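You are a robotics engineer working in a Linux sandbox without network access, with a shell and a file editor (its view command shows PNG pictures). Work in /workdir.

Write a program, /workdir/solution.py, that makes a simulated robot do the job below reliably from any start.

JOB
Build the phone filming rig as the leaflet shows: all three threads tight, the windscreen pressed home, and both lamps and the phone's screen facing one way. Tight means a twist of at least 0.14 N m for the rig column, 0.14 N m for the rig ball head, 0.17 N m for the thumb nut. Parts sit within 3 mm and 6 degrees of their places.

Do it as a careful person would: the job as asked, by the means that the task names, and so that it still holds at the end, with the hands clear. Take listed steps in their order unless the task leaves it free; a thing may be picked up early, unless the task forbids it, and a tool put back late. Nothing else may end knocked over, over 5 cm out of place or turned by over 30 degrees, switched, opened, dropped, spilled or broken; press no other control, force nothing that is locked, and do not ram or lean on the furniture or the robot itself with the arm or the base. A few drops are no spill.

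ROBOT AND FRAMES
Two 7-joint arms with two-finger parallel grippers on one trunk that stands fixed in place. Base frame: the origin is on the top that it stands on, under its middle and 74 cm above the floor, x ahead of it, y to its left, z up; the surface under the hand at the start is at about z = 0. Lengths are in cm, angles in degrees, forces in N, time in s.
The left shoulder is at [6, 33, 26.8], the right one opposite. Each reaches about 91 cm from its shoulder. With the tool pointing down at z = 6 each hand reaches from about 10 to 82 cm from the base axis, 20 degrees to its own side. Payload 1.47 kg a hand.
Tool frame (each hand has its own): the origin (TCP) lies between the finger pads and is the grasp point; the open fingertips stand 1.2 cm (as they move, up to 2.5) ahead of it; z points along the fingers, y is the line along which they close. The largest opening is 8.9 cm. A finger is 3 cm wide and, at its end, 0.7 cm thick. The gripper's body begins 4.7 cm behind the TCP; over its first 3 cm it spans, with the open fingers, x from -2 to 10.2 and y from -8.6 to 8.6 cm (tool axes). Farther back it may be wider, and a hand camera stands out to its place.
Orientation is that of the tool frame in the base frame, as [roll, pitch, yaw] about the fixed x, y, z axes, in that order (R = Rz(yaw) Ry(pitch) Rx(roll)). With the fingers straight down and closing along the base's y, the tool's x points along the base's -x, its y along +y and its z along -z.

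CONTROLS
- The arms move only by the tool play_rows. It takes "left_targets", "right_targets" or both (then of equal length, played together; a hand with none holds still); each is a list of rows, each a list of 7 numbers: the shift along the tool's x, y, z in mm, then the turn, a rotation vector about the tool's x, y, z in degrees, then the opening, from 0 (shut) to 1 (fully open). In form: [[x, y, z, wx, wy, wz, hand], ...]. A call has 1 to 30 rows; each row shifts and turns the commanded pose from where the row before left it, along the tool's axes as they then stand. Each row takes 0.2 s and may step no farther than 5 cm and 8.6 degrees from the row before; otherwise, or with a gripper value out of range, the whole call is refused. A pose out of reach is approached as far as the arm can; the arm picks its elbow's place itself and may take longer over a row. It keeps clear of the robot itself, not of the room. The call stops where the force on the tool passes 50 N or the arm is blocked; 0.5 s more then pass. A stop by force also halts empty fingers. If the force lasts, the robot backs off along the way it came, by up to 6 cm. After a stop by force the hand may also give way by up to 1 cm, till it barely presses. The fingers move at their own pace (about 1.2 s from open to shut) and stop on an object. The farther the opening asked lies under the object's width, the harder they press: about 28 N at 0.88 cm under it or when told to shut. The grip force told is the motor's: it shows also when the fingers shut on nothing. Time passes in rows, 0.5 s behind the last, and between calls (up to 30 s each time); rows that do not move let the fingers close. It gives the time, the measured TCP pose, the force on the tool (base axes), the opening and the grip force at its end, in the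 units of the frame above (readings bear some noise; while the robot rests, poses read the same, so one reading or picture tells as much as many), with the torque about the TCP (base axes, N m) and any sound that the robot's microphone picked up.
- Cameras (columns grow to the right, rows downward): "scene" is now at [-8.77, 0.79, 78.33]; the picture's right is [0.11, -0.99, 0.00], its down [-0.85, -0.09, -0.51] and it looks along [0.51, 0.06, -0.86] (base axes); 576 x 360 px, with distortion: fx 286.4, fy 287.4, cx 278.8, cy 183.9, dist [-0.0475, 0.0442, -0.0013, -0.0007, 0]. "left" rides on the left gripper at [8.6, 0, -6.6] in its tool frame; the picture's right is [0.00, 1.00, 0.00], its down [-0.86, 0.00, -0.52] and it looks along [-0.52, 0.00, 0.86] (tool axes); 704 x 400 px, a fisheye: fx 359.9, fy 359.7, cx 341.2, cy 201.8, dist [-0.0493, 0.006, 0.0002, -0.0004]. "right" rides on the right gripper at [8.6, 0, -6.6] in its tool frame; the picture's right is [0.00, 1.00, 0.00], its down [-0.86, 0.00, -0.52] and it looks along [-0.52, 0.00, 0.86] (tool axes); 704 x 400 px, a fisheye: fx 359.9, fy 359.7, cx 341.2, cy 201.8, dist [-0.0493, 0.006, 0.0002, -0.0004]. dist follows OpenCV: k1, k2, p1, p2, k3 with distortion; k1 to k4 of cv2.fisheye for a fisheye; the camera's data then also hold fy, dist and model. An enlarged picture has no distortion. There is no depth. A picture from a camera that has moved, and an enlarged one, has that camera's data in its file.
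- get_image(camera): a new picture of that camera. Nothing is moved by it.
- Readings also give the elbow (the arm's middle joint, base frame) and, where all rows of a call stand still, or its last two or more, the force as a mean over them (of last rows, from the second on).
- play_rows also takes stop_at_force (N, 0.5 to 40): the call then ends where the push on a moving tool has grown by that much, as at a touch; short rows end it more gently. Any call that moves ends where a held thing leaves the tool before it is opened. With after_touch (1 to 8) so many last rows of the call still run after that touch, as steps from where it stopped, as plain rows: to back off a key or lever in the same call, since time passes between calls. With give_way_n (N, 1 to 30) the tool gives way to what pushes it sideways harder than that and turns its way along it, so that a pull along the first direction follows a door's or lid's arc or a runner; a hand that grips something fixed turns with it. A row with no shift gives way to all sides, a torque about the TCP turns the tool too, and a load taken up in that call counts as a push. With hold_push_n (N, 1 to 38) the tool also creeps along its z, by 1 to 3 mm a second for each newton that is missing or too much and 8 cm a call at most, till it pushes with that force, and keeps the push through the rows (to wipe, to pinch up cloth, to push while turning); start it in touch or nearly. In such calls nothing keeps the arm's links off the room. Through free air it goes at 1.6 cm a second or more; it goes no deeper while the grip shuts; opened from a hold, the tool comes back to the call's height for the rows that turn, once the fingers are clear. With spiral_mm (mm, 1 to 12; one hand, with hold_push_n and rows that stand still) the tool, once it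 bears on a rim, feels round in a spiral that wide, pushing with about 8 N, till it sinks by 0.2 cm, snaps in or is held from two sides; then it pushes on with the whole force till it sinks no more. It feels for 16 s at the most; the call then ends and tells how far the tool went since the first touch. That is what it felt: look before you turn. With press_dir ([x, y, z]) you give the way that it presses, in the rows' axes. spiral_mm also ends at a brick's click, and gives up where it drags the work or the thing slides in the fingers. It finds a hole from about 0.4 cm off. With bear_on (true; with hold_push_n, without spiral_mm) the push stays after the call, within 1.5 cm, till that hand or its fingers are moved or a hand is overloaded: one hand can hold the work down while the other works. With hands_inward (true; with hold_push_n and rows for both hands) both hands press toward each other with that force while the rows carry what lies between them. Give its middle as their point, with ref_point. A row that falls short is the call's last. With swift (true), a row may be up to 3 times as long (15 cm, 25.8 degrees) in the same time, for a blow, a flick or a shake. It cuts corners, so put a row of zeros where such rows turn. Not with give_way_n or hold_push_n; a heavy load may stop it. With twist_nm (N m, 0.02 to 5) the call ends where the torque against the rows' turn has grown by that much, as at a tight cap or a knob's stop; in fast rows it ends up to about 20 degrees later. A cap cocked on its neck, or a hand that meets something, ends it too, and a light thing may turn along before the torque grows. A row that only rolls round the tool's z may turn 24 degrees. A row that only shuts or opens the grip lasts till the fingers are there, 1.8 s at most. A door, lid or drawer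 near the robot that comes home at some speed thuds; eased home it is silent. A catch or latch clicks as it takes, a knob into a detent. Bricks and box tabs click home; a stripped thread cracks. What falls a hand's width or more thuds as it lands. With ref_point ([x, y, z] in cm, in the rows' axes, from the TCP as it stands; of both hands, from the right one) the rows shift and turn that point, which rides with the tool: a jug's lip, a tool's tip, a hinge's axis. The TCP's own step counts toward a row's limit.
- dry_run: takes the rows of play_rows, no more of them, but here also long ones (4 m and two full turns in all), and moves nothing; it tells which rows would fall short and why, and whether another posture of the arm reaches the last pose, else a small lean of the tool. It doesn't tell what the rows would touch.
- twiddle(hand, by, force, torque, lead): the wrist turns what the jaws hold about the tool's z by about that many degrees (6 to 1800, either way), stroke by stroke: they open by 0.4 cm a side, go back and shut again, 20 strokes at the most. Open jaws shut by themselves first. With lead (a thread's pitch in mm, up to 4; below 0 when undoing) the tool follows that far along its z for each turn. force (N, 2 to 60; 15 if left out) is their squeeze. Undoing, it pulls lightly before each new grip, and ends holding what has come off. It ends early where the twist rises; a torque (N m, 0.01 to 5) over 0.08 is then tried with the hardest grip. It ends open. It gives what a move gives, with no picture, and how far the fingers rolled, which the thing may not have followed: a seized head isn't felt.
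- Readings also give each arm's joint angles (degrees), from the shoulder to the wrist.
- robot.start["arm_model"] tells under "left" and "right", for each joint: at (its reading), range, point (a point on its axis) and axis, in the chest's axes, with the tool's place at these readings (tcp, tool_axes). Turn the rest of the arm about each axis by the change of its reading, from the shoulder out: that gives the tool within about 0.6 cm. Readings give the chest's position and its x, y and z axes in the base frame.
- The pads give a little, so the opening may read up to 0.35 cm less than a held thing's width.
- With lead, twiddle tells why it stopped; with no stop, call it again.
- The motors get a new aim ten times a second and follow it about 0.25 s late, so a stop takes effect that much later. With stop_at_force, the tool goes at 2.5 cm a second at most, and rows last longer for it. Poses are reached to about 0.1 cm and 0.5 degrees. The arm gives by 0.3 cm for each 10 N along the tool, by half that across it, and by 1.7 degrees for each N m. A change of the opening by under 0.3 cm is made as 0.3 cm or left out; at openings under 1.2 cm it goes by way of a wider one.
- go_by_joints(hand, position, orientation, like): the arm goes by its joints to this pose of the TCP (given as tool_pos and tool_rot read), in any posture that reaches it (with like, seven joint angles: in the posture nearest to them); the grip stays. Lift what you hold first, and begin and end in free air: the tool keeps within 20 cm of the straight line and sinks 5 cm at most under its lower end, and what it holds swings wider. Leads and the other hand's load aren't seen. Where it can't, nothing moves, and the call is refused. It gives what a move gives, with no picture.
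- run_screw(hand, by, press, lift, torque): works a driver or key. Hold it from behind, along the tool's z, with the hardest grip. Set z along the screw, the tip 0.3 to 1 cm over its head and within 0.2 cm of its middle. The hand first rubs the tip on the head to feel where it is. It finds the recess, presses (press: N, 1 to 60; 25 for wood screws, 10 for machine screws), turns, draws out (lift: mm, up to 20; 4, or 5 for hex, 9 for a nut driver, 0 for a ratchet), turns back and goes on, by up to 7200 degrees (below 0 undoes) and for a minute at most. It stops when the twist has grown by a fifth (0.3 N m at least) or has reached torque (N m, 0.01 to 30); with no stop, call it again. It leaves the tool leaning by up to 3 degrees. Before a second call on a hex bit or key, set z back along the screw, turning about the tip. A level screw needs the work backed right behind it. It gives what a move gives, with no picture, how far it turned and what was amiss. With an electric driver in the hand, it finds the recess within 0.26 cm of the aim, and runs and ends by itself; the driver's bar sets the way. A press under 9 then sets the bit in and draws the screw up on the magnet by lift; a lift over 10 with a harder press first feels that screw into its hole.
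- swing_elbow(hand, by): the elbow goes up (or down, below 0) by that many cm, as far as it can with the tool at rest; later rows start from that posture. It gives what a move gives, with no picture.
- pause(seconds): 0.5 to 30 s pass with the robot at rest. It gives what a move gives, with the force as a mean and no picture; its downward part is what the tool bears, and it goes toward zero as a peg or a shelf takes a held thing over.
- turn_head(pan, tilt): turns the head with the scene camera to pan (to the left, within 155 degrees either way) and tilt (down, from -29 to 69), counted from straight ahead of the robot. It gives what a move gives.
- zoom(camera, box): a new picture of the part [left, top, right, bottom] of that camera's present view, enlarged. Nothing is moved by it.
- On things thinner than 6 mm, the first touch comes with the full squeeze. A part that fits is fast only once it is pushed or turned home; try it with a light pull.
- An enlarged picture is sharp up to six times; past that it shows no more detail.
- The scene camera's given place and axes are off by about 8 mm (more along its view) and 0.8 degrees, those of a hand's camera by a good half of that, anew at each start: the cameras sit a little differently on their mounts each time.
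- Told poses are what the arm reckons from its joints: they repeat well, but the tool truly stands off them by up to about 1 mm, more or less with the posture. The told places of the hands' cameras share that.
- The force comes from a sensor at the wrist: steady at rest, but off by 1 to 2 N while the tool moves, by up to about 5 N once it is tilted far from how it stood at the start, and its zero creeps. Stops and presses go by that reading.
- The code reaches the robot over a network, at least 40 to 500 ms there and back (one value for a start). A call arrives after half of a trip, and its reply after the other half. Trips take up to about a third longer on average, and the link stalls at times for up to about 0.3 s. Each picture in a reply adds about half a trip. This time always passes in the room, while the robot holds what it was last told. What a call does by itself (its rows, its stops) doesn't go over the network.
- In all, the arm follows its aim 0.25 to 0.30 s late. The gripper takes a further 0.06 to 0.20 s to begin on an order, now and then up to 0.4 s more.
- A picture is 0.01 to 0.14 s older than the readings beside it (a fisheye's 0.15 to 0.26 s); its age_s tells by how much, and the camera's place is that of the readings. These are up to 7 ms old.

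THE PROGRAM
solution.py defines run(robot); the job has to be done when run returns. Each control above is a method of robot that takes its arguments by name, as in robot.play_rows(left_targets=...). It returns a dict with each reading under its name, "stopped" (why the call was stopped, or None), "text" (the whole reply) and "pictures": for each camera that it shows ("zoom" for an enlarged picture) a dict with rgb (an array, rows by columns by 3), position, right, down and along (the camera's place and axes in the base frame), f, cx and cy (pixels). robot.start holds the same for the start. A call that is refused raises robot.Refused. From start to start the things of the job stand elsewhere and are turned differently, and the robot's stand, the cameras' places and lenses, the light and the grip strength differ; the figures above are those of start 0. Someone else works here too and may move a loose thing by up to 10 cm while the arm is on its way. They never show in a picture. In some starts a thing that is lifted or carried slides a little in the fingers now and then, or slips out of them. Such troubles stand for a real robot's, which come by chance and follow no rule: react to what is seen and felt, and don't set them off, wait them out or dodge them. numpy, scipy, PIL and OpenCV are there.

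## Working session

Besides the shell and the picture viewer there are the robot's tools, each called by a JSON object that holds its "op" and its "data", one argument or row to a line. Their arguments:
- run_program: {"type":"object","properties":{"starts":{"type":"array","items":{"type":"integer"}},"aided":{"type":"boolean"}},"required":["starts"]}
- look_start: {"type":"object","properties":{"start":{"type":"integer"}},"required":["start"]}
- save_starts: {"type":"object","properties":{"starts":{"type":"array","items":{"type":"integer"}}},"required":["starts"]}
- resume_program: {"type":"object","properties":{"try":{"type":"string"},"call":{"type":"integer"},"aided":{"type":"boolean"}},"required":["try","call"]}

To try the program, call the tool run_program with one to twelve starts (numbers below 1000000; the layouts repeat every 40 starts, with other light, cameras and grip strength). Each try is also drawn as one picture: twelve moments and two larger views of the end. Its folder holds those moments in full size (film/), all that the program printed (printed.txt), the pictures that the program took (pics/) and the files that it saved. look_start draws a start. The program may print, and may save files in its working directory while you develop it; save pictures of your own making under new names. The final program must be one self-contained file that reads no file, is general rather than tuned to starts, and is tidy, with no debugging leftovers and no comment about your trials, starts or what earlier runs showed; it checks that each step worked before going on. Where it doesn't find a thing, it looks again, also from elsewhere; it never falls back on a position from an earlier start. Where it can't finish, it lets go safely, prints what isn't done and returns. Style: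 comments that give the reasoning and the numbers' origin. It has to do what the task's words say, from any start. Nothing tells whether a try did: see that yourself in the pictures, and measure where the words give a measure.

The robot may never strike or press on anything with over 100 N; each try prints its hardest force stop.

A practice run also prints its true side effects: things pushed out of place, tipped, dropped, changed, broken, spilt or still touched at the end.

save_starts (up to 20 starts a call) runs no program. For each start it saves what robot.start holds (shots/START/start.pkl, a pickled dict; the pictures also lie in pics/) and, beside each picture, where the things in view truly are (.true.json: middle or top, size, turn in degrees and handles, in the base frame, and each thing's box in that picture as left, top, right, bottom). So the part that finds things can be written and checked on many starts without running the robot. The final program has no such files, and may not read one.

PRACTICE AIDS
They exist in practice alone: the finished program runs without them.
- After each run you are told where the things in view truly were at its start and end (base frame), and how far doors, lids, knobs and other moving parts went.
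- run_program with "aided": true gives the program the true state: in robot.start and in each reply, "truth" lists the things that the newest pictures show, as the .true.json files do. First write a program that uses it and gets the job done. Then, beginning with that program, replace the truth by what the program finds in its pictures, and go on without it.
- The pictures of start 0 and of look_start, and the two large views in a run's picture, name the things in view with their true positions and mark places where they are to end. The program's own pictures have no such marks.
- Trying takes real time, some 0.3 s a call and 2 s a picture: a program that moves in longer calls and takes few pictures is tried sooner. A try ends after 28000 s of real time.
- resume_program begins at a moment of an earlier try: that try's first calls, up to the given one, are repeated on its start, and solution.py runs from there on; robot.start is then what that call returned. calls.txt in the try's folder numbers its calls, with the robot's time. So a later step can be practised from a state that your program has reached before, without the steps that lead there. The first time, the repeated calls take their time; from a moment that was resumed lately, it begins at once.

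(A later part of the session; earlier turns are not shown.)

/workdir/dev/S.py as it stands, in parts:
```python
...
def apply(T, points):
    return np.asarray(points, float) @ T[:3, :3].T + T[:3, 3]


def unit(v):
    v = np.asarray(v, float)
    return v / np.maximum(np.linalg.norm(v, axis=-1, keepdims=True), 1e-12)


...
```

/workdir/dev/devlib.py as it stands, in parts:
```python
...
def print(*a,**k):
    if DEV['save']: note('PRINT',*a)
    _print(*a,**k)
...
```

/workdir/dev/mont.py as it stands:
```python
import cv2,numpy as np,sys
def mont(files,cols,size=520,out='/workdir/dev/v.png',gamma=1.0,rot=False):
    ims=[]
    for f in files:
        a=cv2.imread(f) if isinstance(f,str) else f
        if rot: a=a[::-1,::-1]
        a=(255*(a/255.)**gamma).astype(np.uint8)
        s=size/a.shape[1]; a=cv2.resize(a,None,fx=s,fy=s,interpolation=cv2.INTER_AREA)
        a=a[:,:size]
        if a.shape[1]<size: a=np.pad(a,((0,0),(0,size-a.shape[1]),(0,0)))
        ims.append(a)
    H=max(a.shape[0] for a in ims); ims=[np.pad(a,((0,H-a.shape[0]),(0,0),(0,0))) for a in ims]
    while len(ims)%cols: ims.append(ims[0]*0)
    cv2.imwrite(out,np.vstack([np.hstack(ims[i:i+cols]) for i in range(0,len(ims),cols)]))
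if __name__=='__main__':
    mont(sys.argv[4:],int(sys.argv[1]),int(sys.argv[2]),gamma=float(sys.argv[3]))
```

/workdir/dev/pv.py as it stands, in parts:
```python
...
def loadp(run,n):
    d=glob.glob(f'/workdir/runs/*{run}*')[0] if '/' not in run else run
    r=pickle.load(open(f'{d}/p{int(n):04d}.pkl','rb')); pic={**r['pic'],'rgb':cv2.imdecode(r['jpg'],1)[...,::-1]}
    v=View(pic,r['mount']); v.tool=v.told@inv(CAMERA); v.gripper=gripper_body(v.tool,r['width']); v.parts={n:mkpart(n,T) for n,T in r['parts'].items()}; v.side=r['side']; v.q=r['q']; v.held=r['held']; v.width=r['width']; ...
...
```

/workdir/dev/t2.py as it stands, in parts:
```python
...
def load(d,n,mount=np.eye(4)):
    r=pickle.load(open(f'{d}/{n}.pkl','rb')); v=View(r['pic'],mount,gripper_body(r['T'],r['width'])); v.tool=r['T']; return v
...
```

```bash
cd /workdir && cat src/65_mount.py src/70_job.py
```

```text
# ---------------------------------------------------------------- fitting parts to the rig

GIVE = np.array([0.015, 0.015, 0.04])  # cm for each newton: the arm's give, and along the tool the pads' too
# Where to try next when a part bears on a rim.  The chamfers catch it from about 1 mm off.
PECKS = [shift(), *[shift(*turn("z", a)[:2, 0] * r) for r, first in ((0.13, 90), (0.26, 45)) for a in first + np.array([0, 180, 90, 270])]]
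# Pitch in mm, and the twist in N m that the job asks for.
THREADS = {"column": (1.5, 0.14), "ball head": (1.5, 0.14), "nut": (1.25, 0.17)}
EXTRA_TWIST = 0.06  # the wrist's reading is good to about 0.02 N m


def height_over(hand, goal):
    return (hand.T @ hand.hold)[2, 3] - goal[2, 3]


def touch_down(hand, goal, entry):
    """Lowers the held part, giving way to the side; gives the height over the goal at which it came to bear."""
    free = hand.rest()

    def sink(to, step):
        drop = height_over(hand, goal) - to
        return drop <= 0 or hand.slide(shift(z=-drop) @ hand.T, step, stop_at_force=3)

    for _ in range(6):
        # The arm stops a quarter of a second late, so it creeps wherever a touch is likely.
        if sink(entry + 0.3, 0.2) and sink(entry - 0.5, 0.04) and sink(0.4, 0.12) and sink(-0.6, 0.04):
            break
        note("stop", height_over(hand, goal), hand.force - free)
        if height_over(hand, goal) < 0.25:
            break
        hand.go(shift(z=-0.12) @ hand.T)
        push = hand.rest() - free
        note("bears", height_over(hand, goal), push, hand.reading("wrist_torque"))
        if np.hypot(*push[:2]) > 0.7:
            hand.go(shift(*(push[:2] * GIVE[:2] + unit(push[:2]) * 0.02), 0.05) @ hand.T)
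        elif push[2] > 2:
            break
    return height_over(hand, goal)


def pass_back_wall(hand, goal):
    """The cradle's back wall stands 8 mm higher than its sides.

    So the phone comes down in front of it, leans on it, and is guided by it into the slot.
    """
    for y, z in ((-0.25, 5.2), (-0.25, 4.4), (0.2, 4.4), (0.2, 3.4), (0, 3.4)):
        if not hand.slide(goal @ shift(0, y, z) @ inv(hand.hold), 0.07, stop_at_force=3):
            return


def lower_in(job, hand, goal, entry, deep_enough=0.25):
    """Sinks the held part into its seat.  Where it bears too high, it is lifted and tried a little to the side."""
    for peck in PECKS:
        hand.go(shift(z=entry + 0.5) @ goal @ peck @ inv(hand.hold))
        if hand.held.kind == "phone" and goal[2, 3] > 10:  # on the rig, and not back in the rack
            pass_back_wall(hand, goal @ peck)
        height = touch_down(hand, goal, entry)
        note("down", hand.held.name, height)
        if -0.4 < height < deep_enough:
            return
        hand.go(shift(z=entry + 1 - height) @ hand.T, 0.5)
        check_hold(job, hand)
    raise Trouble(f"the {hand.held.name} doesn't go into its seat", goal[:3, 3])


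def set_in(job, step, hand, goal):
    """For the bar, the feet on their pegs, the filters and the phone: all rest in place by their weight."""
    part = hand.held
    if part.kind == "filter" and hand.grip.by_edges:
        lower_in(job, hand, goal, step.entry, LAST_SLIDE + 0.4)
        hand.go(shift(z=0.15) @ hand.T)
    else:
        lower_in(job, hand, goal, step.entry)
    open_hand(hand)
    part.T = goal
    draw_back(hand, part)


def press_on(job, step, hand, goal):
    """Slips the windscreen over the microphone and presses it home with the shut fingers, till it snaps."""
    part = hand.held
    job.snapped = False
    lower_in(job, hand, goal, step.entry, step.entry - 1)
    hand.slide(goal @ inv(hand.hold), 0.1, stop_at_force=8)
    note("pushed", height_over(hand, goal), hand.force, job.snapped)
    open_hand(hand)
    draw_back(hand, part)
    hand.set_width(0)
    tip = goal @ shift(z=part.shape.all_corners[:, 2].max() + fingertip(0))
    home = pose(tip[:3, 3], hand.T[:3, :3])
    hand.go(shift(z=part.T[2, 3] - goal[2, 3] + 0.8) @ home, 0.5)
    if hand.slide(shift(z=-0.7) @ home, 0.1, stop_at_force=3):
        raise Trouble("the windscreen isn't on the microphone", goal[:3, 3])
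    for force in (10, 17, 24, 31, 38):  # such a fit takes up to 35 N
        hand.play(np.zeros((12, 6)), hold_push_n=force)
        note("pressed", force, hand.T[2, 3] - home[2, 3], hand.force, job.snapped)
        if job.snapped:
            break
    hand.go(shift(z=4) @ home, 0.5)
    part.T = goal
    hand.set_width(hand.grip.open)


# -- threads

def wind_back(hand, to):
    """Rolls the tool till the wrist's last joint stands `to` degrees clockwise of its middle."""
    by = to - hand.arm.roll_sense * math.degrees(hand.q[6])
    n = int(abs(by) / 20) + 1
    hand.play([[0, 0, 0, 0, 0, by / n]] * n)


def turn_held(hand, degrees, **options):
    """Turns the held part clockwise about its own axis."""
    n = math.ceil(degrees / 7)
    axis = upright(hand.T @ hand.hold)
    row = pose_twist(inv(hand.T) @ axis @ turn("z", -degrees / n) @ inv(axis) @ hand.T) * ROW_UNITS
    hand.play([row] * n, **options)


def start_thread(job, hand, goal, entry):
    """Gives the held part most of a turn under a light push, and tries with a pull whether it has caught."""
    for peck in PECKS[:5]:
        wind_back(hand, -170)
        spin = turn("z", heading((inv(goal) @ hand.T @ hand.hold)[:3, 0]))
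        tool = goal @ peck @ spin @ inv(hand.hold)
        hand.go(shift(z=entry + 0.4) @ tool, 0.5)
        free = hand.rest()
        if hand.slide(shift(z=entry - 0.7) @ tool, 0.04, stop_at_force=3):
            break
        note("touch", height_over(hand, goal), hand.force - free)
        for _ in range(4):
            turn_held(hand, 80, hold_push_n=4)
            note("turn", height_over(hand, goal), hand.force - free, hand.reading("wrist_torque"), np.degrees(hand.q[6]))
        for _ in range(4):  # till the tool bears nothing, so that the part's axis is the thread's
            push = hand.rest() - free
            note("ease", push)
            if np.linalg.norm(push) < 1:
                break
            hand.go(shift(*push * GIVE) @ hand.T)
        hand.go(shift(z=0.3) @ hand.T, 0.1)
        pull = (free - hand.rest())[2]
        note("pull", pull)
        if pull > 2:
            hand.go(shift(z=-0.3) @ hand.T, 0.1)
            return
        hand.go(shift(z=1) @ hand.T, 0.5)
        check_hold(job, hand)
    raise Trouble(f"the {hand.held.name}'s thread doesn't catch", goal[:3, 3])


def tighten(hand, twist):
    """Turns in small steps with the hardest grip till the wrist feels this twist; gives the most that it felt.

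    The jaws slip over the nut's lobes, so they may have to turn by a whole lobe, 45 degrees, to bite.
    """
    def felt():
        hand.rest()
        return hand.reading("wrist_torque")[2]

    hand.set_width(hand.grip.width + 1)
    wind_back(hand, min(hand.arm.roll_sense * math.degrees(hand.q[6]) - 20, 90))
    zero, twists = (felt() + felt()) / 2, []
    hand.set_width(0)
    for _ in range(20):
        hand.play([[0, 0, 0, 0, 0, 3]])
        twists.append(felt() - zero)
        if min(twists[-2:]) > twist - 0.02 and twists[-1] >= twist:
            break
    note("twists", np.array(twists), hand.width, hand.reading("grip_force"), hand.force)
    return max(twists)


def screw_on(job, step, hand, goal):
    part = hand.held
    pitch, asked = THREADS[part.name]
    start_thread(job, hand, goal, step.entry)
    part.on, axis = job.parts[step.on], hand.T @ hand.hold
    open_hand(hand)
    hand.go(shift(*axis[:3, 3]) @ shift(z=hand.grip.T[2, 3]) @ turn("z", heading(hand.T[:3, 0])) @ DOWN, 0.3)
    wind_back(hand, -90)
    part.T = goal
    for _ in range(4):  # four to five turns bring it home, and a call makes about three
        reply = hand.command("twiddle", hand=hand.side, by=1800, force=15, lead=pitch, torque=asked + 0.04)
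        hand.opening = hand.width / FULL_WIDTH
        note("twiddle", reply["text"].split("\n")[-3:], hand.T[2, 3] - goal[2, 3] - hand.grip.T[2, 3])
        if reply["stopped"]:
            break
    twist = 0
    for _ in range(3):
        if twist < asked + EXTRA_TWIST / 2:
            twist = tighten(hand, asked + EXTRA_TWIST)
    open_hand(hand)
    draw_back(hand, part)
    if twist < asked:
        raise Trouble(f"the {part.name} doesn't get tight")


def find_bar_again(job, hand):
    """The bar turns along clockwise as the nut gets tight."""
    bar = job.parts["bar"]
    views, before = [hand.look(corners(job.parts["nut"]), 6)], bar.T
    for yaw in range(-8, -180, -14):
        bar.T = before @ turn("z", yaw)
        with contextlib.suppress(Trouble):
            locate(job, [bar], views, (0.1, 0.1, 0.1, 6), 0.7)
            return
    bar.T = before


# ---------------------------------------------------------------- the job

ATTEMPTS = 6  # for each step


class Job:
    """The robot and all that is known of the table."""

    def __init__(self, robot):
        self.robot, self.readings = robot, robot.start
        self.parts = {name: Part(name) for name in ["base"] + [step.part for step in STEPS]}
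        self.fixed = []  # the leaflet, the rack and the partition
        self.table = None  # which points of the grid are on the table
        self.floor = 0  # the height under which things may stand that are not known yet
        self.calibrated = False
        self.bar_yaw = 0
        self.snapped = False  # whether the microphone has heard a snap
        self.move = None  # the move that is under way
        self.done = []
        self.hands = [Hand(self, side) for side in ("left", "right")]

    def call(self, name, **arguments):
        reply = getattr(self.robot, name)(**arguments)
        if "left_tool_pos" in reply:
            self.readings = reply
        self.snapped |= any(line.startswith("heard") and "snap" in line for line in reply["text"].splitlines())
        return reply

    def other(self, hand):
        return self.hands[hand is self.hands[0]]

    def bodies(self):
        return [part for part in self.parts.values() if not part.lost] + self.fixed


def prepare(job, step):
    """Stands parts on free spots till nothing keeps the step's part from being fitted."""
    for _ in range(4):
        job.move = plan_preparation(job, step)
        if not job.move:
            return
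        note("SHIFT", job.move.part.name, job.move.hand.side, job.move.cost, job.move.goal[:2, 3])
        take(job, job.move)
        put_down(job, job.move.hand, job.move.goal, job.move.q[1])


def fit_part(job, step):
    part = job.parts[step.part]
    if part.lost:
        raise Trouble(f"the {part.name} can't be found", job.parts["base"].middle())
    # The bar will overhang some of the table, so what is in its way is moved before it goes on.
    for later in STEPS[len(job.done) + 1:] if part.kind == "bar" else []:
        prepare(job, later)
    prepare(job, step)
    job.move = plan_step(job, step) or (part.name not in THREADS and plan_step(job, step, upright_tool=False))
    if not job.move:
        raise Trouble(f"no hand can bring the {part.name} to its place", part.middle())
    hand = job.move.hand
    note("FIT", part.name, hand.side, job.move.cost, job.move.grip.width, np.degrees(job.move.q).round())
    take(job, job.move)
    goal = line_up(job, step, job.move)
    fasten = screw_on if part.name in THREADS else press_on if part.kind == "windscreen" else set_in
    fasten(job, step, hand, goal)
    part.T = place_of(job, step)
    if part.kind == "nut":
        find_bar_again(job, hand)
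    check_rest(job, hand, part)
    part.on = job.parts[step.on]


def free_hand(job, hand):
    """Puts back what the hand holds, and gets the fingers clear."""
    if hand.held:
        part = hand.held
        if not hand.slide(shift(z=3) @ hand.T, 0.4, stop_at_force=8):  # it is caught, so it won't fall
            open_hand(hand)
            draw_back(hand, part)
        elif part.name in RACK and lean(hand.origin) < 10:
            depth = EMPTY_RACK.all_corners[:, 2].max() - hand.origin[2, 3]
            hand.travel(shift(z=depth + 2) @ hand.origin @ inv(hand.hold))
            check_hold(job, hand)
            lower_in(job, hand, hand.origin, depth)
            open_hand(hand)
            part.T = hand.origin
            draw_back(hand, part)
        else:
            put_down(job, hand, hand.origin, job.move.q[0])
    elif hand.gap_at(hand.room(), hand.q) < 2:
        hand.set_width(hand.width + 1)
        hand.slide(hand.T @ shift(z=-7), 0.7, stop_at_force=10)


def recover(job, trouble):
    """Frees the hands and looks at what has changed."""
    if job.move:
        job.move.part.failed.append(job.move)
    for _ in range(3):
        try:
            for hand in job.hands:
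                free_hand(job, hand)
            if trouble.where is not None:
                look_again(job, trouble.where)
            return
        except Trouble as more:
            print(f"While recovering: {more}.")
            trouble.where = trouble.where if more.where is None else more.where


def carry_out(job, step):
    """Does one step, in several attempts if need be; whether it is done."""
    for _ in range(ATTEMPTS):
        try:
            fit_part(job, step)
            return True
        except Trouble as trouble:
            print(f"Fitting the {step.part}: {trouble}.")
            recover(job, trouble)
            # A thread that has caught can't be taken off again by a mere lift.
            if job.parts[step.part].fitted or any(hand.held for hand in job.hands):
                break
    return False


def let_go_safely(hand):
    """Lowers whatever is still held till it bears, opens, and draws the arm in."""
    with contextlib.suppress(Trouble):
        if hand.held:
            hand.slide(shift(z=-corners(hand.held)[:, 2].min() - 1) @ hand.T, 0.2, stop_at_force=4)
            part = hand.held
            open_hand(hand)
            draw_back(hand, part)
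        hand.park()


def build(job):
    for step in STEPS[len(job.done):]:
        checkpoint(job, step.part)
        if not carry_out(job, step):
            return
        job.done.append(step.part)


def run(robot):
    job = Job(robot)
    try:
        survey(job)
        choose_bar_yaw(job)
        build(job)
    except Exception as error:  # whatever it is, the hands still have to be freed
        print(f"Stopped: {error}.")
        note(__import__("traceback").format_exc())
    for hand in job.hands:
        let_go_safely(hand)
    left = [step.part for step in STEPS[len(job.done):]]
    print("Not done: " + ", ".join(left) + "." if left else "The rig is built.")
```

```bash
cd /workdir && cat src/20_fit.py; cat dev/sm.py dev/pv.py
```

```text
# ---------------------------------------------------------------- measuring a pose in a picture

class Body:
    """A shape at a pose."""

    def __init__(self, shape, T):
        self.shape, self.T = shape, T

    def middle(self):
        return apply(self.T, self.shape.middle)

    def cloud(self):
        return apply(self.T, self.shape.cloud())

    def yaw_for(self, cm):
        """The turn about the vertical that moves the body's rim by so many cm."""
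        return math.degrees(cm / np.linalg.norm((self.cloud() - self.middle())[:, :2], axis=1).max())

    def reversed(self):
        """Its pose when turned end for end on the table."""
        return pose(self.middle()) @ turn("z", 180) @ pose(-self.middle()) @ self.T


def joined(bodies):
    """Several bodies as one, at the first one's pose."""
    T = bodies[0].T
    return Body(Shape(*[(colour, apply(inv(T) @ b.T, c)) for b in bodies
                        for colour, c in zip(b.shape.colours, b.shape.corners)]), T)


def move_along(bodies, change):
    for body in bodies:
        body.T = change @ body.T


class View:
    """An enlarged picture, which has no distortion.  `mount` corrects the camera's told pose."""

    def __init__(self, picture, mount, gripper=None):
        axes = np.column_stack([picture[k] for k in ("right", "down", "along")])
        self.told = pose(picture["position"], Rotation.from_matrix(axes).as_matrix())
        self.T = self.told @ mount
        self.f, self.centre = picture["f"], np.array([picture["cx"], picture["cy"]])
        self.rgb = picture["rgb"].astype(np.float32)
        self.smooth = cv2.GaussianBlur(self.rgb, (0, 0), 0.8)
        self.size = np.array(self.rgb.shape[1::-1])
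        self.gripper = gripper

    @property
    def eye(self):
        return self.T[:3, 3]

    def project(self, points):
        c = (points - self.eye) @ self.T[:3, :3]
        return c[..., :2] / np.maximum(c[..., 2:], 1e-3) * self.f + self.centre

    def rays(self, uv):
        c = (uv - self.centre) / self.f
        return unit(np.concatenate([c, np.ones(c.shape[:-1] + (1,))], -1)) @ self.T[:3, :3].T

    def at_height(self, uv, z):
        rays = self.rays(np.asarray(uv, float))
        return self.eye + rays * (z - self.eye[2]) / np.minimum(rays[..., 2:], -1e-3)

    def inside(self, uv, margin=0):
        return ((uv >= margin) & (uv < self.size - 1 - margin)).all(-1)

    def scale(self, point):
        """Pixels to the cm at a point."""
        return self.f / max((point - self.eye) @ self.T[:3, 2], 1.0)

    def cast(self, uv, bodies):
        """For each pixel: the distance to the nearest body, its index (-1 for none) and its piece."""
        rays = self.rays(uv)
        depth, which, piece = np.full(len(uv), np.inf), np.full(len(uv), -1), np.full(len(uv), -1)
        for i, body in enumerate(bodies):
            to = body.middle() - self.eye
            if not (to @ to - np.maximum(rays @ to, 0) ** 2 < body.shape.radius ** 2).any():
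                continue
            d, k = body.shape.cast(apply(inv(body.T), self.eye), rays @ body.T[:3, :3])
            nearer = d < depth - 1e-4
            depth[nearer], which[nearer], piece[nearer] = d[nearer], i, k[nearer]
        return depth, which, piece


class Edges:
    """A body's visible edges in a view, and how strongly the picture shows an edge across each."""

    STEP = 0.5  # pixels between two samples across an edge

    def __init__(self, view, body, others, reach):
        self.view, shape = view, body.shape
        scale = view.scale(body.middle())
        gap = max(5.0 / scale, 0.08)
        points, along, owner, rim = shape.contour(apply(inv(body.T), view.eye), gap, True)
        world = apply(body.T, points)
        uv = view.project(world)
        keep = view.inside(uv, 4)
        points, along, owner, rim, world, uv = (a[keep] for a in (points, along, owner, rim, world, uv))
        tangent = unit(view.project(apply(body.T, points + 0.01 * along)) - uv)
        normal = tangent[:, ::-1] * [1, -1]

        # A ray on either side of an edge tells whether it is hidden, and what it stands out against.
        scene = [body] + list(others) + ([view.gripper] if view.gripper else [])
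        depth, which, piece = (a.reshape(2, -1) for a in
                               view.cast(np.concatenate([uv - normal, uv + normal]), scene))
        own = (which == 0) & (piece == owner)
        outer, n = np.where(own[1] & ~own[0], 0, 1), np.arange(len(uv))
        normal = normal * (2 * outer - 1)[:, None]
        behind = depth[outer, n] - np.linalg.norm(world - view.eye, axis=1)
        colour = np.array([shape.colours[k] for k in owner], dtype=object)
        against = np.array([scene[i].shape.colours[k] if i >= 0 else "table"
                            for i, k in zip(which[outer, n], piece[outer, n])], dtype=object)
        alike = colour == against
        keep = (np.where(rim, own[0] != own[1], own.all(0)) & (behind > -0.15) & (against != "gripper")
                & ~(rim & alike & (behind < 0.3)) & (colour != "screen"))
        self.points, self.uv, self.normal = points[keep], uv[keep], normal[keep]
        self.colour, self.owner = colour[keep], owner[keep]
        # Edges between faces of one colour show only by their shading, if at all.
        self.sure = ~alike[keep]
        self.weight = np.where(self.sure, 1.0, 0.3)

        half = int(max(reach * scale, 3) / self.STEP) + 4
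        self.offsets = np.arange(-half, half + 1) * self.STEP
        self.tolerance = max(1.2, shape.accuracy * scale)  # pixels
        self.strength = np.zeros((len(self.uv), len(self.offsets)), np.float32)
        if len(self.uv):
            self._read(tangent[keep], against[keep])

    def _read(self, tangent, against):
        across = self.uv[:, None] + self.offsets[:, None] * self.normal[:, None]
        profile = sum(cv2.remap(self.view.smooth, (across + s * tangent[:, None]).astype(np.float32), None,
                                cv2.INTER_LINEAR, borderMode=cv2.BORDER_REPLICATE) for s in (-2, 0, 2)) / 3
        step = np.zeros_like(profile)
        step[:, 2:-2] = profile[:, 4:] - profile[:, :-4]
        self.slope = np.linalg.norm(step, axis=2)
        level = profile.mean(2)
        contrast = self.slope / (level + 25)  # relative, so that it holds in any light
        # Black plastic is darker than whatever else there is.
        dark = (self.colour == "black").astype(float) - (against == "black")
        contrast *= np.where(dark[:, None] * step.sum(2) < 0, 0.25, 1.0)
        peak = np.zeros(contrast.shape, bool)
        peak[:, 1:-1] = (self.slope[:, 1:-1] >= self.slope[:, :-2]) & (self.slope[:, 1:-1] > self.slope[:, 2:])
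        # Grain and soft shadows stay under a contrast of 0.05; from 0.25 on an edge is plain.
        self.strength = (peak * np.clip((contrast - 0.05) / 0.2, 0, 1) ** 0.5).astype(np.float32)

    def misfit(self, T):
        """How far the edges move across themselves when the body takes this pose."""
        return ((self.view.project(apply(T, self.points)) - self.uv) * self.normal).sum(1)

    def nearest(self, at, width):
        """Place and strength of the picture's edge that best explains each offset."""
        gain = self.strength * np.exp(-0.5 * ((self.offsets - at[:, None]) / width) ** 2)
        k = gain.argmax(1).clip(1, len(self.offsets) - 2)
        n = np.arange(len(k))
        if not len(k):
            return at, at
        a, b, c = (self.slope[n, k + d] for d in (-1, 0, 1))
        top = np.clip(0.5 * (a - c) / np.minimum(a - 2 * b + c, -1e-6), -1, 1)
        return self.offsets[k] + top * self.STEP, self.strength[n, k]


def jacobian(function, n):
    return np.stack([(function(1e-4 * e) - function(-1e-4 * e)) / 2e-4 for e in np.eye(n)], 1)


class Fit:
    """The pose of a body that puts its edges on those in some views.

    It may leave its present pose by about `sigma`: three shifts (cm) and three turns (degrees) in
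    the axes of `frame`.  `quality` is the share of the outline that the pictures then confirm, and
    `newest` that share for the last picture alone.
    """

    def __init__(self, views, body, others, frame, sigma):
        self.start, self.frame = body.T, frame
        self.sigma = np.concatenate([sigma[:3], np.radians(sigma[3:])])
        moved, x = Body(body.shape, body.T), np.zeros(6)
        size = np.linalg.norm(body.middle() - frame[:3, 3]) + body.shape.radius
        reach = min(2.2 * math.hypot(self.sigma[:3].max(), self.sigma[3:].max() * size), 2.0)
        for stage, r in enumerate((reach, max(reach / 4, 0.12), 0.08)):
            self.edges = [Edges(v, moved, others, r) for v in views]
            self.count = sum(e.sure.sum() for e in self.edges)
            if self.count < 12:
                self.T, self.quality, self.newest, self.spread = body.T, 0.0, 0.0, self.sigma
                return
            base = x
            J = np.concatenate([jacobian(lambda d: e.misfit(self._pose(base + d)), 6) for e in self.edges])
            if stage < 2:
                x = base + self._search(J, base, 1.0 if stage == 0 else 0.3)
            x = self._polish(J, base, x)
            moved.T = self._pose(x)
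        self.T, self.moved = moved.T, x * self.sigma

    def _pose(self, x):
        return self.frame @ twist_pose(x * self.sigma) @ inv(self.frame) @ self.start

    def _split(self, values):
        return zip(self.edges, np.split(values, np.cumsum([len(e.uv) for e in self.edges])[:-1], axis=-1))

    def _search(self, J, base, spread):
        """Cross-entropy search, first on blurred edges, so that a wrong edge nearby is no trap."""
        rng = np.random.default_rng(0)
        mean, cov = np.zeros(6), np.eye(6) * spread ** 2
        for _ in range(6):
            tries = rng.multivariate_normal(mean, cov, 500)
            tries[0], tries[1] = mean, 0
            score = -0.003 * ((base + tries) ** 2).sum(1) * self.count
            for e, at in self._split(tries @ J.T):
                if not len(e.uv):
                    continue
                width = max(0.3 * at.std(0).mean(), e.tolerance) / e.STEP
                blurred = e.strength.copy()
                for d in range(1, min(int(2 * width) + 1, blurred.shape[1])):
                    fade = math.exp(-0.5 * (d / width) ** 2)
                    np.maximum(blurred[:, d:], fade * e.strength[:, :-d], out=blurred[:, d:])
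                    np.maximum(blurred[:, :-d], fade * e.strength[:, d:], out=blurred[:, :-d])
                blurred[:, [0, -1]] = 0
                k = ((at - e.offsets[0]) / e.STEP).round().astype(int).clip(0, blurred.shape[1] - 1)
                score += blurred[np.arange(len(e.uv)), k] @ e.weight
            best = tries[np.argsort(-score)[:30]]
            mean, cov = best.mean(0), 1.3 * np.cov(best.T) + 1e-8 * np.eye(6)
        return best[0]

    def _polish(self, J, base, x):
        """Gauss-Newton steps toward the nearest edges."""
        for width in (3, 2, 1.5, 1, 1):
            miss, weight, good = [], [], []
            for e, at in self._split(J @ (x - base)):
                place, strength = e.nearest(at, width * e.tolerance)
                r = (place - at) / e.tolerance
                miss.append(place - at)
                # Neighbouring samples share their errors: each counts as if 1.5 tolerances off.
                weight.append(e.weight * strength / (1 + (r / width) ** 2) ** 2 / (1.5 * e.tolerance) ** 2)
                good.append((np.minimum(2 * strength, 1) * (abs(r) < 1.5))[e.sure])
            miss, weight = np.concatenate(miss), np.concatenate(weight)
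            H = J.T @ (J * weight[:, None]) + np.eye(6)
            x = x + np.linalg.solve(H, J.T @ (weight * miss) - x)
        self.quality = float(np.concatenate(good).mean())
        self.newest = float(good[-1].mean()) if len(good[-1]) >= 12 else self.quality
        self.spread = np.sqrt(np.diag(np.linalg.inv(H))) * self.sigma
        return x
"""sm.py run_prefix : one-line-per-start summary of dev logs"""
import sys,glob,re
for d in sorted(glob.glob('/workdir/runs/%s*'%sys.argv[1])):
    try: L=open(d+'/log.txt').read().splitlines()
    except FileNotFoundError: print(d,'no log'); continue
    s=''; lowq=[]
    for l in L:
        n=l[1:].split()[0]; w=l.split('] ',1)[1].split()
        if w[0] in('FIT','SHIFT'):
            i=[x in('left','right') for x in w].index(True); s+=' %s%s:%s'%('>' if w[0]=='SHIFT' else '',''.join(x[:3] for x in w[1:i])[:4],w[i][0].upper())
        elif w[0] in('PRINT','REFUSED','stopped:') or w[0].startswith('heard') and 'snap' not in l:
            m=' {%s@%s}'%(' '.join(w[1:] if w[0]=='PRINT' else w).replace('Fitting the ','').replace('there is ','')[:70 if w[0]!='REFUSED' else 7],n); s+=m
        elif w[0]=='down' and not -.4<float(w[-1])<.25 and 'winds' not in l: s+=' [peck %s@%s]'%(w[-1],n)
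        elif w[0]=='pull' and float(w[1])<=2: s+=' [nocatch@%s]'%n
        elif w[0] in('measure','hold'):
            q=float(re.search(r' q([\d.]+)',l).group(1))
            if q<.72: s+=' (%s%.2f@%s)'%(w[0][0],q,n)
    print(d.split('/')[-1],L[-1].split(']')[0]+']',s)
"""pv.py run cols size n n n ... : saved pictures with the parts as believed just before"""
from offl import *
from mont import mont
def mkpart(n,T):
    p=Part(n); p.T=T; p.lost=False; return p
def loadp(run,n):
    d=glob.glob(f'/workdir/runs/*{run}*')[0] if '/' not in run else run
    r=pickle.load(open(f'{d}/p{int(n):04d}.pkl','rb')); pic={**r['pic'],'rgb':cv2.imdecode(r['jpg'],1)[...,::-1]}
    v=View(pic,r['mount']); v.tool=v.told@inv(CAMERA); v.gripper=gripper_body(v.tool,r['width']); v.parts={n:mkpart(n,T) for n,T in r['parts'].items()}; v.side=r['side']; v.q=r['q']; v.held=r['held']; v.width=r['width']; return v
def overlay(view,bodies,others=(),gamma=.7):
    im=(255*(view.rgb[...,::-1]/255)**gamma).astype(np.uint8).copy()
    for b in bodies:
        if not view.inside(view.project(b.middle()),-300): continue
        e=Edges(view,b,[o for o in list(bodies)+list(others) if o is not b],0.15)
        pl,st=e.nearest(np.zeros(len(e.uv)),2*e.tolerance)
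        for u,p,s,su in zip(e.uv,pl,st,e.sure):
            ok=abs(p)<1.5*e.tolerance and s>.2
            cv2.circle(im,tuple((u*16).astype(int)),22,((0,255,0) if su else (255,255,0)) if ok else (0,0,255),-1,cv2.LINE_AA,4)
    return im
if __name__=='__main__':
    ims=[]
    for n in sys.argv[4:]:
        v=loadp(sys.argv[1],n); im=overlay(v,list(v.parts.values())); cv2.putText(im,n,(10,40),0,1.3,(255,0,0),3); ims.append(im)
    mont(ims,int(sys.argv[2]),int(sys.argv[3]))
```

```bash
cd /workdir && ls runs/026_start44 | head; wc -l runs/026_start44/log.txt; cut -c1-200 runs/026_start44/log.txt | grep -v "play_rows\|pause\|dry_run\|go_by_joints" | head -220
```

```text
calls.txt
ck_orangefilter.pkl
ck_phone.pkl
ck_whitefilter.pkl
film
film.png
legs.txt
log.txt
p0706.pkl
p0709.pkl
118 runs/026_start44/log.txt
[702 0] checkpoint white filter
[702 0] FIT white filter left 2.04 0.30 [[ 63. 55. -0. 57. 0. 68. -26.] [ 21. -23. 0. 136. 0. 67. -80.]]
[706 1276] measure white filter 1 q0.91 n127 [-0.07 -0.05 0.11 0.22 -0.15 -0.25] 0.91
[709 1281] measure white filter 2 q0.94 n225 [-0.01 -0. -0.01 0.03 0.06 -0.04] 0.96
[713 1285] width 0.29 24.60 [-0.3 -0.2 -0.2]
[715 1286] hold white filter q1.00 n24 [ 0.03 -0.01 0.07 0.08 0.08 -0.02] None 0.29
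[717 1290] DEVDROP white filter [0.02 0.58 0.81] 2.53 1
[718 1292] PRINT Fitting the white filter: the white filter was dropped on purpose.
[731 1310] review rig 0.79
[731 1310] review phone 0.8989373
[731 1310] review orange filter 0.9654072
[731 1310] search white filter 0.9894737 [ 35.31 -26.13 0.17] 90.00
[731 1310] SHIFT white filter left 10.08 [ 50.35 -10.55]
[739 1327] measure white filter 1 q0.95 n167 [-0.01 -0.04 0.03 0.34 -0.19 -0.1 ] 0.95
[745 1335] measure white filter 2 q0.95 n379 [ 0.01 -0.04 0.05 -0.36 0.08 0.12] 0.96
[750 1343] support [-0.04 -0.07] [-0.2 -0.4 1.5]
[752 1345] width 2.20 28.00 [-0.5 -0.7 1.2]
[754 1346] hold white filter q0.94 n65 [-0.01 0. -0.03 -0.09 0.04 0.07] None 2.20
[759 1352] hold white filter q0.93 n65 [ 0. -0. 0.01 -0.02 0. 0.09] -0.00 2.20
[763 1360] put down [0. 0.01 0.1 ] [-0.4 -0.4 1.1]
[767 1364] measure white filter 1 q0.97 n226 [-0.04 0.01 0.09 0.01 -0.06 0.29] 0.97
[767 1364] FIT white filter left 6.08 2.20 [[ 69. 49. -2. 91. -61. 66. 134.] [ 18. 12. 0. 97. 4. 106. 7.]]
[772 1382] measure white filter 1 q0.98 n279 [-0.2 -0.13 -0.06 -0.12 0.03 0. ] 0.98
[777 1389] support [-0.11 -0.11] [-0.7 2.7 0. ]
[779 1391] width 2.16 27.90 [-0.6 2.7 -0.4]
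[781 1392] hold white filter q0.99 n184 [ 0.05 0.05 -0. 0.75 0.01 -0.61] None 2.16
[789 1404] measure lamp 1 2 q0.90 n456 [-0.07 -0.23 -0.07 -0.02 -0.13 0.67] 0.86
[792 1406] hold white filter q0.97 n185 [ 0.01 0. 0.03 0.22 -0.16 0.04] -0.04 2.16
[800 1425] stop 0.34 [-0.3 -0.2 1.3]
[802 1426] bears 0.22 [-0.5 -0.2 2.7] [0.08, -0.15, -0.07]
[802 1426] down white filter 0.22
[807 1432] measure white filter 1 q0.90 n107 [ 0.09 -0.05 0.04 0.17 0.34 -0.38] 0.90
[807 1432] checkpoint phone
[807 1432] FIT phone right 0.20 0.86 [[ 6. -8. 0. 139. 0. 48. -84.] [ 54. 16. -0. 82. 0. 82. -25.]]
[813 1443] measure phone 1 q1.00 n175 [-0.06 -0.04 0.02 0.03 -0.01 -0.25] 1.00
[816 1447] measure phone 2 q1.00 n283 [ 0.01 -0.01 0.01 -0.01 -0.03 -0.06] 1.00
[820 1453] width 0.85 27.70 [ 0.1 -1. 0.3]
[822 1454] hold phone q1.00 n50 [-0.08 0.03 -0.15 -0.06 -0.55 0.42] None 0.85
[824 1458] DEVDROP phone [-0.12 0.74 0.66] 1.64 1
[825 1459] PRINT Fitting the phone: the phone was dropped on purpose.
[835 1471] review rig 0.81066316
[835 1471] review orange filter 0.59364694
[835 1471] search phone 0.00 None None
[835 1471] askew 0.054527134 [[ 0.82 0.55 0.13 78.63] [ -0.25 0.15 0.96 -33.65] [ 0.51 -0.82 0.27 -1.44] [ 0. 0. 0. 1. ]]
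[864 1506] review rig 0.88
[864 1506] review orange filter 0.68
[864 1506] search phone 0.15 [ 4.41 -62.3 0.43] 89.96
[864 1506] askew 0.00 None
[900 1566] review rig 0.85
[900 1566] review orange filter 0.68
[900 1566] search phone 0.00 None None
[900 1566] askew 0.06 [[ 0.63 0.77 0.09 79.24] [ -0.43 0.25 0.87 -33.03] [ 0.64 -0.59 0.49 -3.15] [ 0. 0. 0. 1. ]]
[900 1566] PRINT Fitting the phone: the phone can't be found.
[912 1606] review rig 0.86706114
[912 1606] review orange filter 0.97
[912 1606] search phone 0.00 None None
[912 1606] askew 0.00 None
[941 1646] review rig 0.87
[941 1646] review orange filter 0.92
[941 1646] search phone 0.14 [ 19.12 -61.8 0.43] 89.96
[941 1646] askew 0.00 None
[977 1707] review rig 0.85
[977 1707] review orange filter 0.92
[977 1707] search phone 0.00 None None
[977 1707] askew 0.74 [[ 0.01 1. 0.02 45.03] [ -1. 0.01 -0.02 -27.58] [ -0.02 -0.02 1. 0.67] [ 0. 0. 0. 1. ]]
[977 1707] FIT phone right 2.72 0.86 [[ 7. -7. -0. 138. 0. 50. 97.] [ 54. 16. 0. 81. -0. 84. 155.]]
[982 1740] measure phone 1 q0.74 n182 [-0.21 -0.01 -0.12 -1.09 -1.05 5.96] 0.74
[986 1745] measure phone 2 q0.68 n287 [ 0.18 -0.06 0.07 -0.02 -0. -5.19] 0.63
[986 1745] measure phone 2 q0.73 n311 [ 0.11 -0.02 0.07 -0.11 -0.06 -1.79] 0.79
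[986 1745] PRINT Fitting the phone: the phone is the other way round.
[988 1750] FIT phone right 6.00 0.86 [[ 7. -8. 0. 139. 0. 48. -82.] [ 54. 15. 0. 83. -0. 82. 155.]]
[992 1754] measure phone 1 q0.78 n183 [-0.1 0.1 1.67 -0.87 -1.02 0.83] 0.78
[996 1759] measure phone 2 q1.00 n330 [ 0.07 -0.09 0.31 0.96 1.08 -0.57] 1.00
[1000 1764] width 0.85 27.90 [-0.1 -1.1 0.3]
[1002 1765] hold phone q1.00 n45 [ 0.01 0.03 -0.06 -0.1 0.36 0.13] None 0.85
[1007 1776] measure cradle 1 q0.83 n197 [ 0.07 -0.1 -0.01 -0.02 -0.14 -0.09] 0.83
[1011 1780] hold phone q1.00 n44 [-0. -0.01 -0.04 0.03 0.07 -0.07] -0.07 0.85
[1021 1804] stop -0.12 [-0.4 0.2 0.1]
[1021 1804] down phone -0.12
[1025 1808] measure phone 1 q0.99 n80 [-0.01 0.01 -0.07 -0.25 0.04 -0.29] 0.99
[1025 1808] checkpoint orange filter
[1025 1808] FIT orange filter right 1.87 0.30 [[ 6. -8. 0. 152. 0. 37. -84.] [ 42. -21. -0. 134. -0. 67. -37.]]
[1031 1816] measure orange filter 1 q0.93 n130 [-0.07 -0.01 -0.01 0.19 -0.17 -0.27] 0.93
[1034 1820] measure orange filter 2 q0.95 n231 [ 0.02 -0.01 0.05 -0. 0.08 0.01] 0.97
[1038 1824] width 0.33 25.00 [-0.2 -0.4 0.1]
[1040 1825] hold orange filter q1.00 n30 [-0.01 0.02 -0.03 -0.2 -0.05 -0.01] None 0.33
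[1042 1829] DEVDROP orange filter [-0.18 0.5 0.85] 2.36 1
[1043 1831] PRINT Fitting the orange filter: the orange filter was dropped on purpose.
[1053 1842] review rig 0.87
[1053 1842] search orange filter 0.9949925 [ 32.65 -18.34 0.15] 89.99
[1053 1842] SHIFT orange filter right 10.51 [49.25 -9.32]
[1057 1851] measure orange filter 1 q0.96 n255 [-0.04 0. 0.07 0. 0.2 -0.06] 0.96
[1060 1855] measure orange filter 2 q0.97 n463 [ 0. -0. 0.02 -0.15 -0.15 0.03] 0.98
[1065 1862] support [0.14 0.13] [-0.9 -0.7 0.8]
[1067 1865] width 5.12 27.70 [ 0.1 -0.4 -0.3]
[1069 1866] hold orange filter q0.99 n155 [-0.01 0.03 -0.02 0.12 -0.1 -0.09] None 5.12
[1075 1875] hold orange filter q0.99 n155 [ 0.01 0.01 -0.01 -0.05 -0.06 -0.08] -0.00 5.12
[1079 1882] put down [0.03 0.04 0.1 ] [-0.2 -0.8 1.1]
[1083 1886] measure orange filter 1 q0.98 n214 [ 0.02 0.04 0.1 0.08 -0.05 -0.01] 0.98
[1083 1886] FIT orange filter right 5.64 2.20 [[ 18. 12. -0. 146. 119. 31. -153.] [ 72. -33. -1. 151. -51. 65. -74.]]
[1089 1895] measure orange filter 1 q0.94 n228 [ 0.04 -0.14 0.06 -0.2 0. 0.09] 0.94
[1093 1900] measure orange filter 2 q0.42 n511 [-0. -0.01 0.01 -0.03 -0.01 -0.01] 0.00
[1093 1900] PRINT Fitting the orange filter: the orange filter isn't where it was.
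[1104 1914] review rig 0.8458498
[1104 1914] review orange filter 0.0
[1104 1914] search orange filter 1.0 [41.12 -7.73 0.15] 89.99
[1104 1914] FIT orange filter right 6.74 2.20 [[ 25. 4. 0. 158. 132. 31. -161.] [ 72. -33. -1. 151. -51. 65. -74.]]
[1110 1926] measure orange filter 1 q0.96 n228 [-0.04 -0.1 0.11 0.07 0.01 0.03] 0.96
[1113 1931] measure orange filter 2 q0.95 n510 [ 0.01 0.06 -0.03 0.13 0.03 -0.02] 0.94
[1118 1937] support [0.1 0.13] [-0.4 -1.1 1. ]
[1120 1940] width 2.20 28.10 [-0.5 -1.2 1. ]
[1122 1940] hold orange filter q1.00 n186 [ 0.05 0.05 -0.05 0.22 -0.03 -0.61] None 2.20
[1132 1956] measure lamp 2 2 q0.74 n797 [ 0.06 -0.12 -0.01 -0.02 0.5 0.3 ] 0.77
[1135 1959] hold orange filter q0.98 n186 [ 0.07 0. -0.05 0.13 -0.44 0.02] -0.07 2.20
[1143 1978] stop -0.06 [ 0.4 -0.1 0.9]
[1143 1978] down orange filter -0.06
[1148 1983] measure orange filter 1 q0.85 n119 [-0. 0.05 -0.03 -0.09 -0.6 -0.37] 0.85
[1151 1989] PRINT done 12
```

```bash
cd /workdir && ls runs/026_start44/p0[89]*.pkl runs/026_start44/p10[0-3]*.pkl | tr '\n' ' ' | sed 's#runs/026_start44/##g'; export OMP_NUM_THREADS=1; python3 dev/pv.py 026_start44 4 400 813 816 822 829 982 986 992 996 1002 1007 1011 1025
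```

```text
p0807.pkl p0813.pkl p0816.pkl p0822.pkl p0829.pkl p0832.pkl p0835.pkl p0840.pkl p0843.pkl p0846.pkl p0849.pkl p0855.pkl p0858.pkl p0861.pkl p0864.pkl p0870.pkl p0873.pkl p0876.pkl p0879.pkl p0882.pkl p0888.pkl p0891.pkl p0894.pkl p0897.pkl p0900.pkl p0906.pkl p0909.pkl p0912.pkl p0917.pkl p0920.pkl p0923.pkl p0926.pkl p0932.pkl p0935.pkl p0938.pkl p0941.pkl p0947.pkl p0950.pkl p0953.pkl p0956.pkl p0959.pkl p0965.pkl p0968.pkl p0971.pkl p0974.pkl p0977.pkl p0982.pkl p0986.pkl p0992.pkl p0996.pkl p1002.pkl p1007.pkl p1011.pkl p1025.pkl p1031.pkl p1034.pkl 
```

View /workdir/dev/v.png

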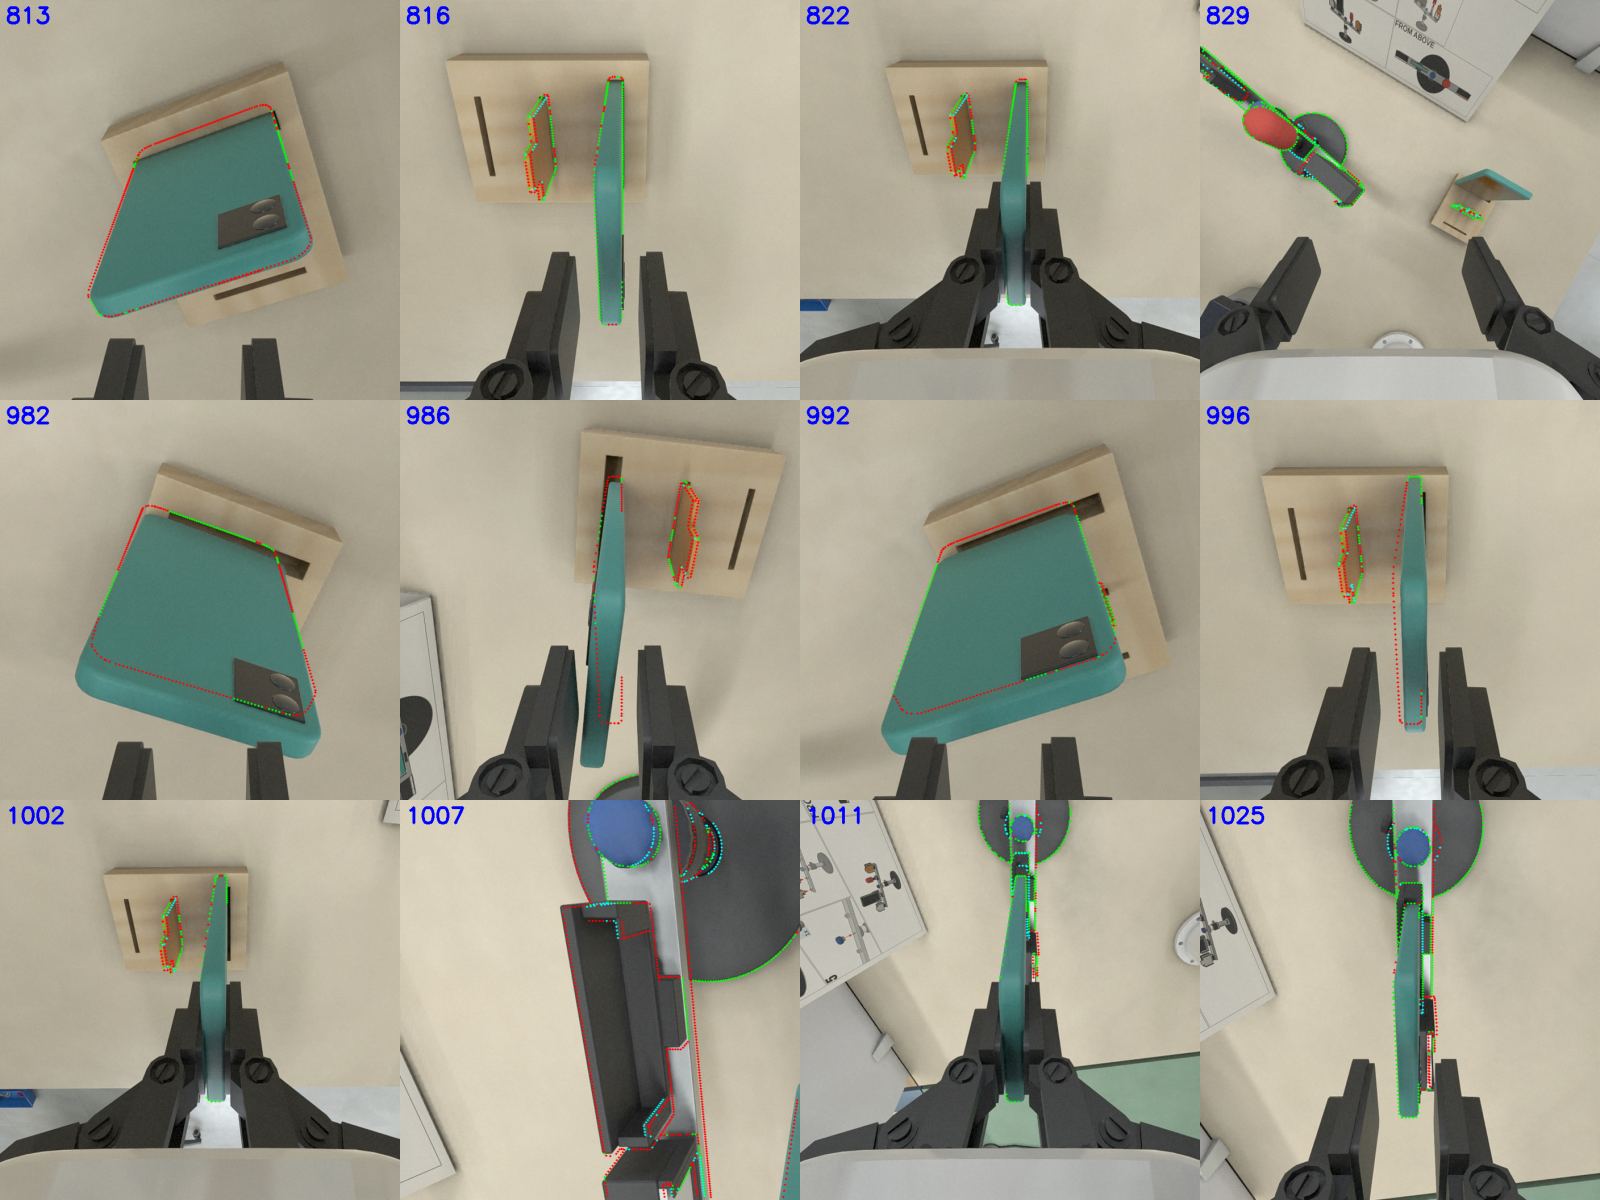

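```bash
cd /workdir && export OMP_NUM_THREADS=1; cat dev/offl.py; cat > dev/t32.py <<'E'
from pv import *
import os
ims=[]
for d in sorted(glob.glob('/workdir/runs/02[0-6]_*')):
    for f in sorted(glob.glob(d+'/p*.pkl')):
        r=pickle.load(open(f,'rb'))
        if 'phone' not in r['parts']: continue
        T=r['parts']['phone']; pic=r['pic']; eye=np.array(pic['position']); m=apply(T,[0,0,9]); to=eye-m; dist=np.linalg.norm(to)
        c=-(unit(to)@T[:3,1]); 
        ax=np.column_stack([pic[k] for k in('right','down','along')]); cc=(m-eye)@ax; uv=cc[:2]/cc[2]*pic['f']+[pic['cx'],pic['cy']]
        if c>.3 and cc[2]>0 and (uv>60).all() and (uv<640).all(): ims.append((c*pic['f']/dist,d,os.path.basename(f)[1:5],uv,pic['f']/dist))
ims.sort(key=lambda x:-x[0]); out=[]
for s,d,n,uv,sc in ims[:12]:
    v=loadp(d,n); h=int(9*sc); x,y=uv.astype(int); im=v.rgb[max(y-h,0):y+h,max(x-h,0):x+h,::-1].astype(np.uint8); im=cv2.resize(im,(400,400)); cv2.putText(im,d[-12:]+' '+n,(5,20),0,.6,(255,0,0),2); out.append(im); print(d,n,round(s,1))
mont(out,4,400)
E
python3 dev/t32.py
```

```text
import sys,glob,os; sys.path.insert(0,'/workdir/dev')
for _f in sorted(glob.glob('/workdir/src/*.py'))+['/workdir/dev/devlib.py']: exec(compile(open(_f).read(),_f,'exec'))
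DEV['save']=False
ALL=pickle.load(open('/workdir/dev/allT.pkl','rb'))
class FakeRobot:
    class Refused(Exception): pass
    def __init__(s,n): s.start=pickle.load(open(f'/workdir/shots/{n}/start.pkl','rb'))
def load_ck(f): return restore(FakeRobot(0),base64.b64encode(zlib.compress(open(f,'rb').read())))
NAMES={'cross bar':'bar','video lamp':'lamp','white lamp filter':'white filter','orange lamp filter':'orange filter','phone cradle':'cradle','teal phone':'phone','rig microphone':'microphone','rig column':'column','rig ball head':'ball head','thumb nut':'nut','foam windscreen':'windscreen','weighted rig base':'base'}
def from_truth(job,truth):
    for t in truth:
        if t['name']=='leaflet':
            if t['centre'][0]<85: leaf=Body(LEAFLET,shift(*t['centre'][:2])@turn('z',t['yaw']))
            continue
        n=NAMES[t['name']]
        if n=='lamp': n='lamp 1' if job.parts['lamp 1'].lost else 'lamp 2'
        p=job.parts[n]; T=pose(t['centre'])@turn('z',t['yaw']+(90 if n=='windscreen' else 0))@turn('x',t['tilt'])@shift(*-p.shape.middle)
        if n=='ball head': T=T@shift(-.45,0,0)
        T[2,3]+=(-apply(T,p.shape.all_corners)[:,2].min()) if n not in RACK else 0
        p.T,p.lost=T,False
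    job.fixed=[leaf,Body(EMPTY_RACK,job.parts['orange filter'].T@shift(0,.5,-1.6)),Body(PARTITION,leaf.T@shift(y=12))]
    L=apply(inv(leaf.T),np.dstack([GRID,0*GRID[...,0]])); b=job.parts['base'].T[:2,3]
    job.table=(L[...,1]<11)&(GRID[...,0]>0)&(abs(GRID[...,1]-b[1])<45); job.calibrated=True
    for foot in [np.zeros(3)]+[h.arm.shoulder for h in job.hands]: job.table&=np.linalg.norm(GRID-foot[:2],axis=2)>8
def truth_job(n,robot=None):
    job=Job(robot or FakeRobot(n%40)); from_truth(job,ALL[n%40]); return job
/workdir/runs/026_start44 0992 17.4
/workdir/runs/020_start131 0619 4.4
/workdir/runs/020_start131 0669 4.4
/workdir/runs/020_start131 0649 4.4
/workdir/runs/020_start131 0629 4.4
/workdir/runs/020_start131 0659 4.4
/workdir/runs/020_start131 0639 4.4
/workdir/runs/026_start44 0725 4.0
/workdir/runs/026_start44 0728 3.4
```

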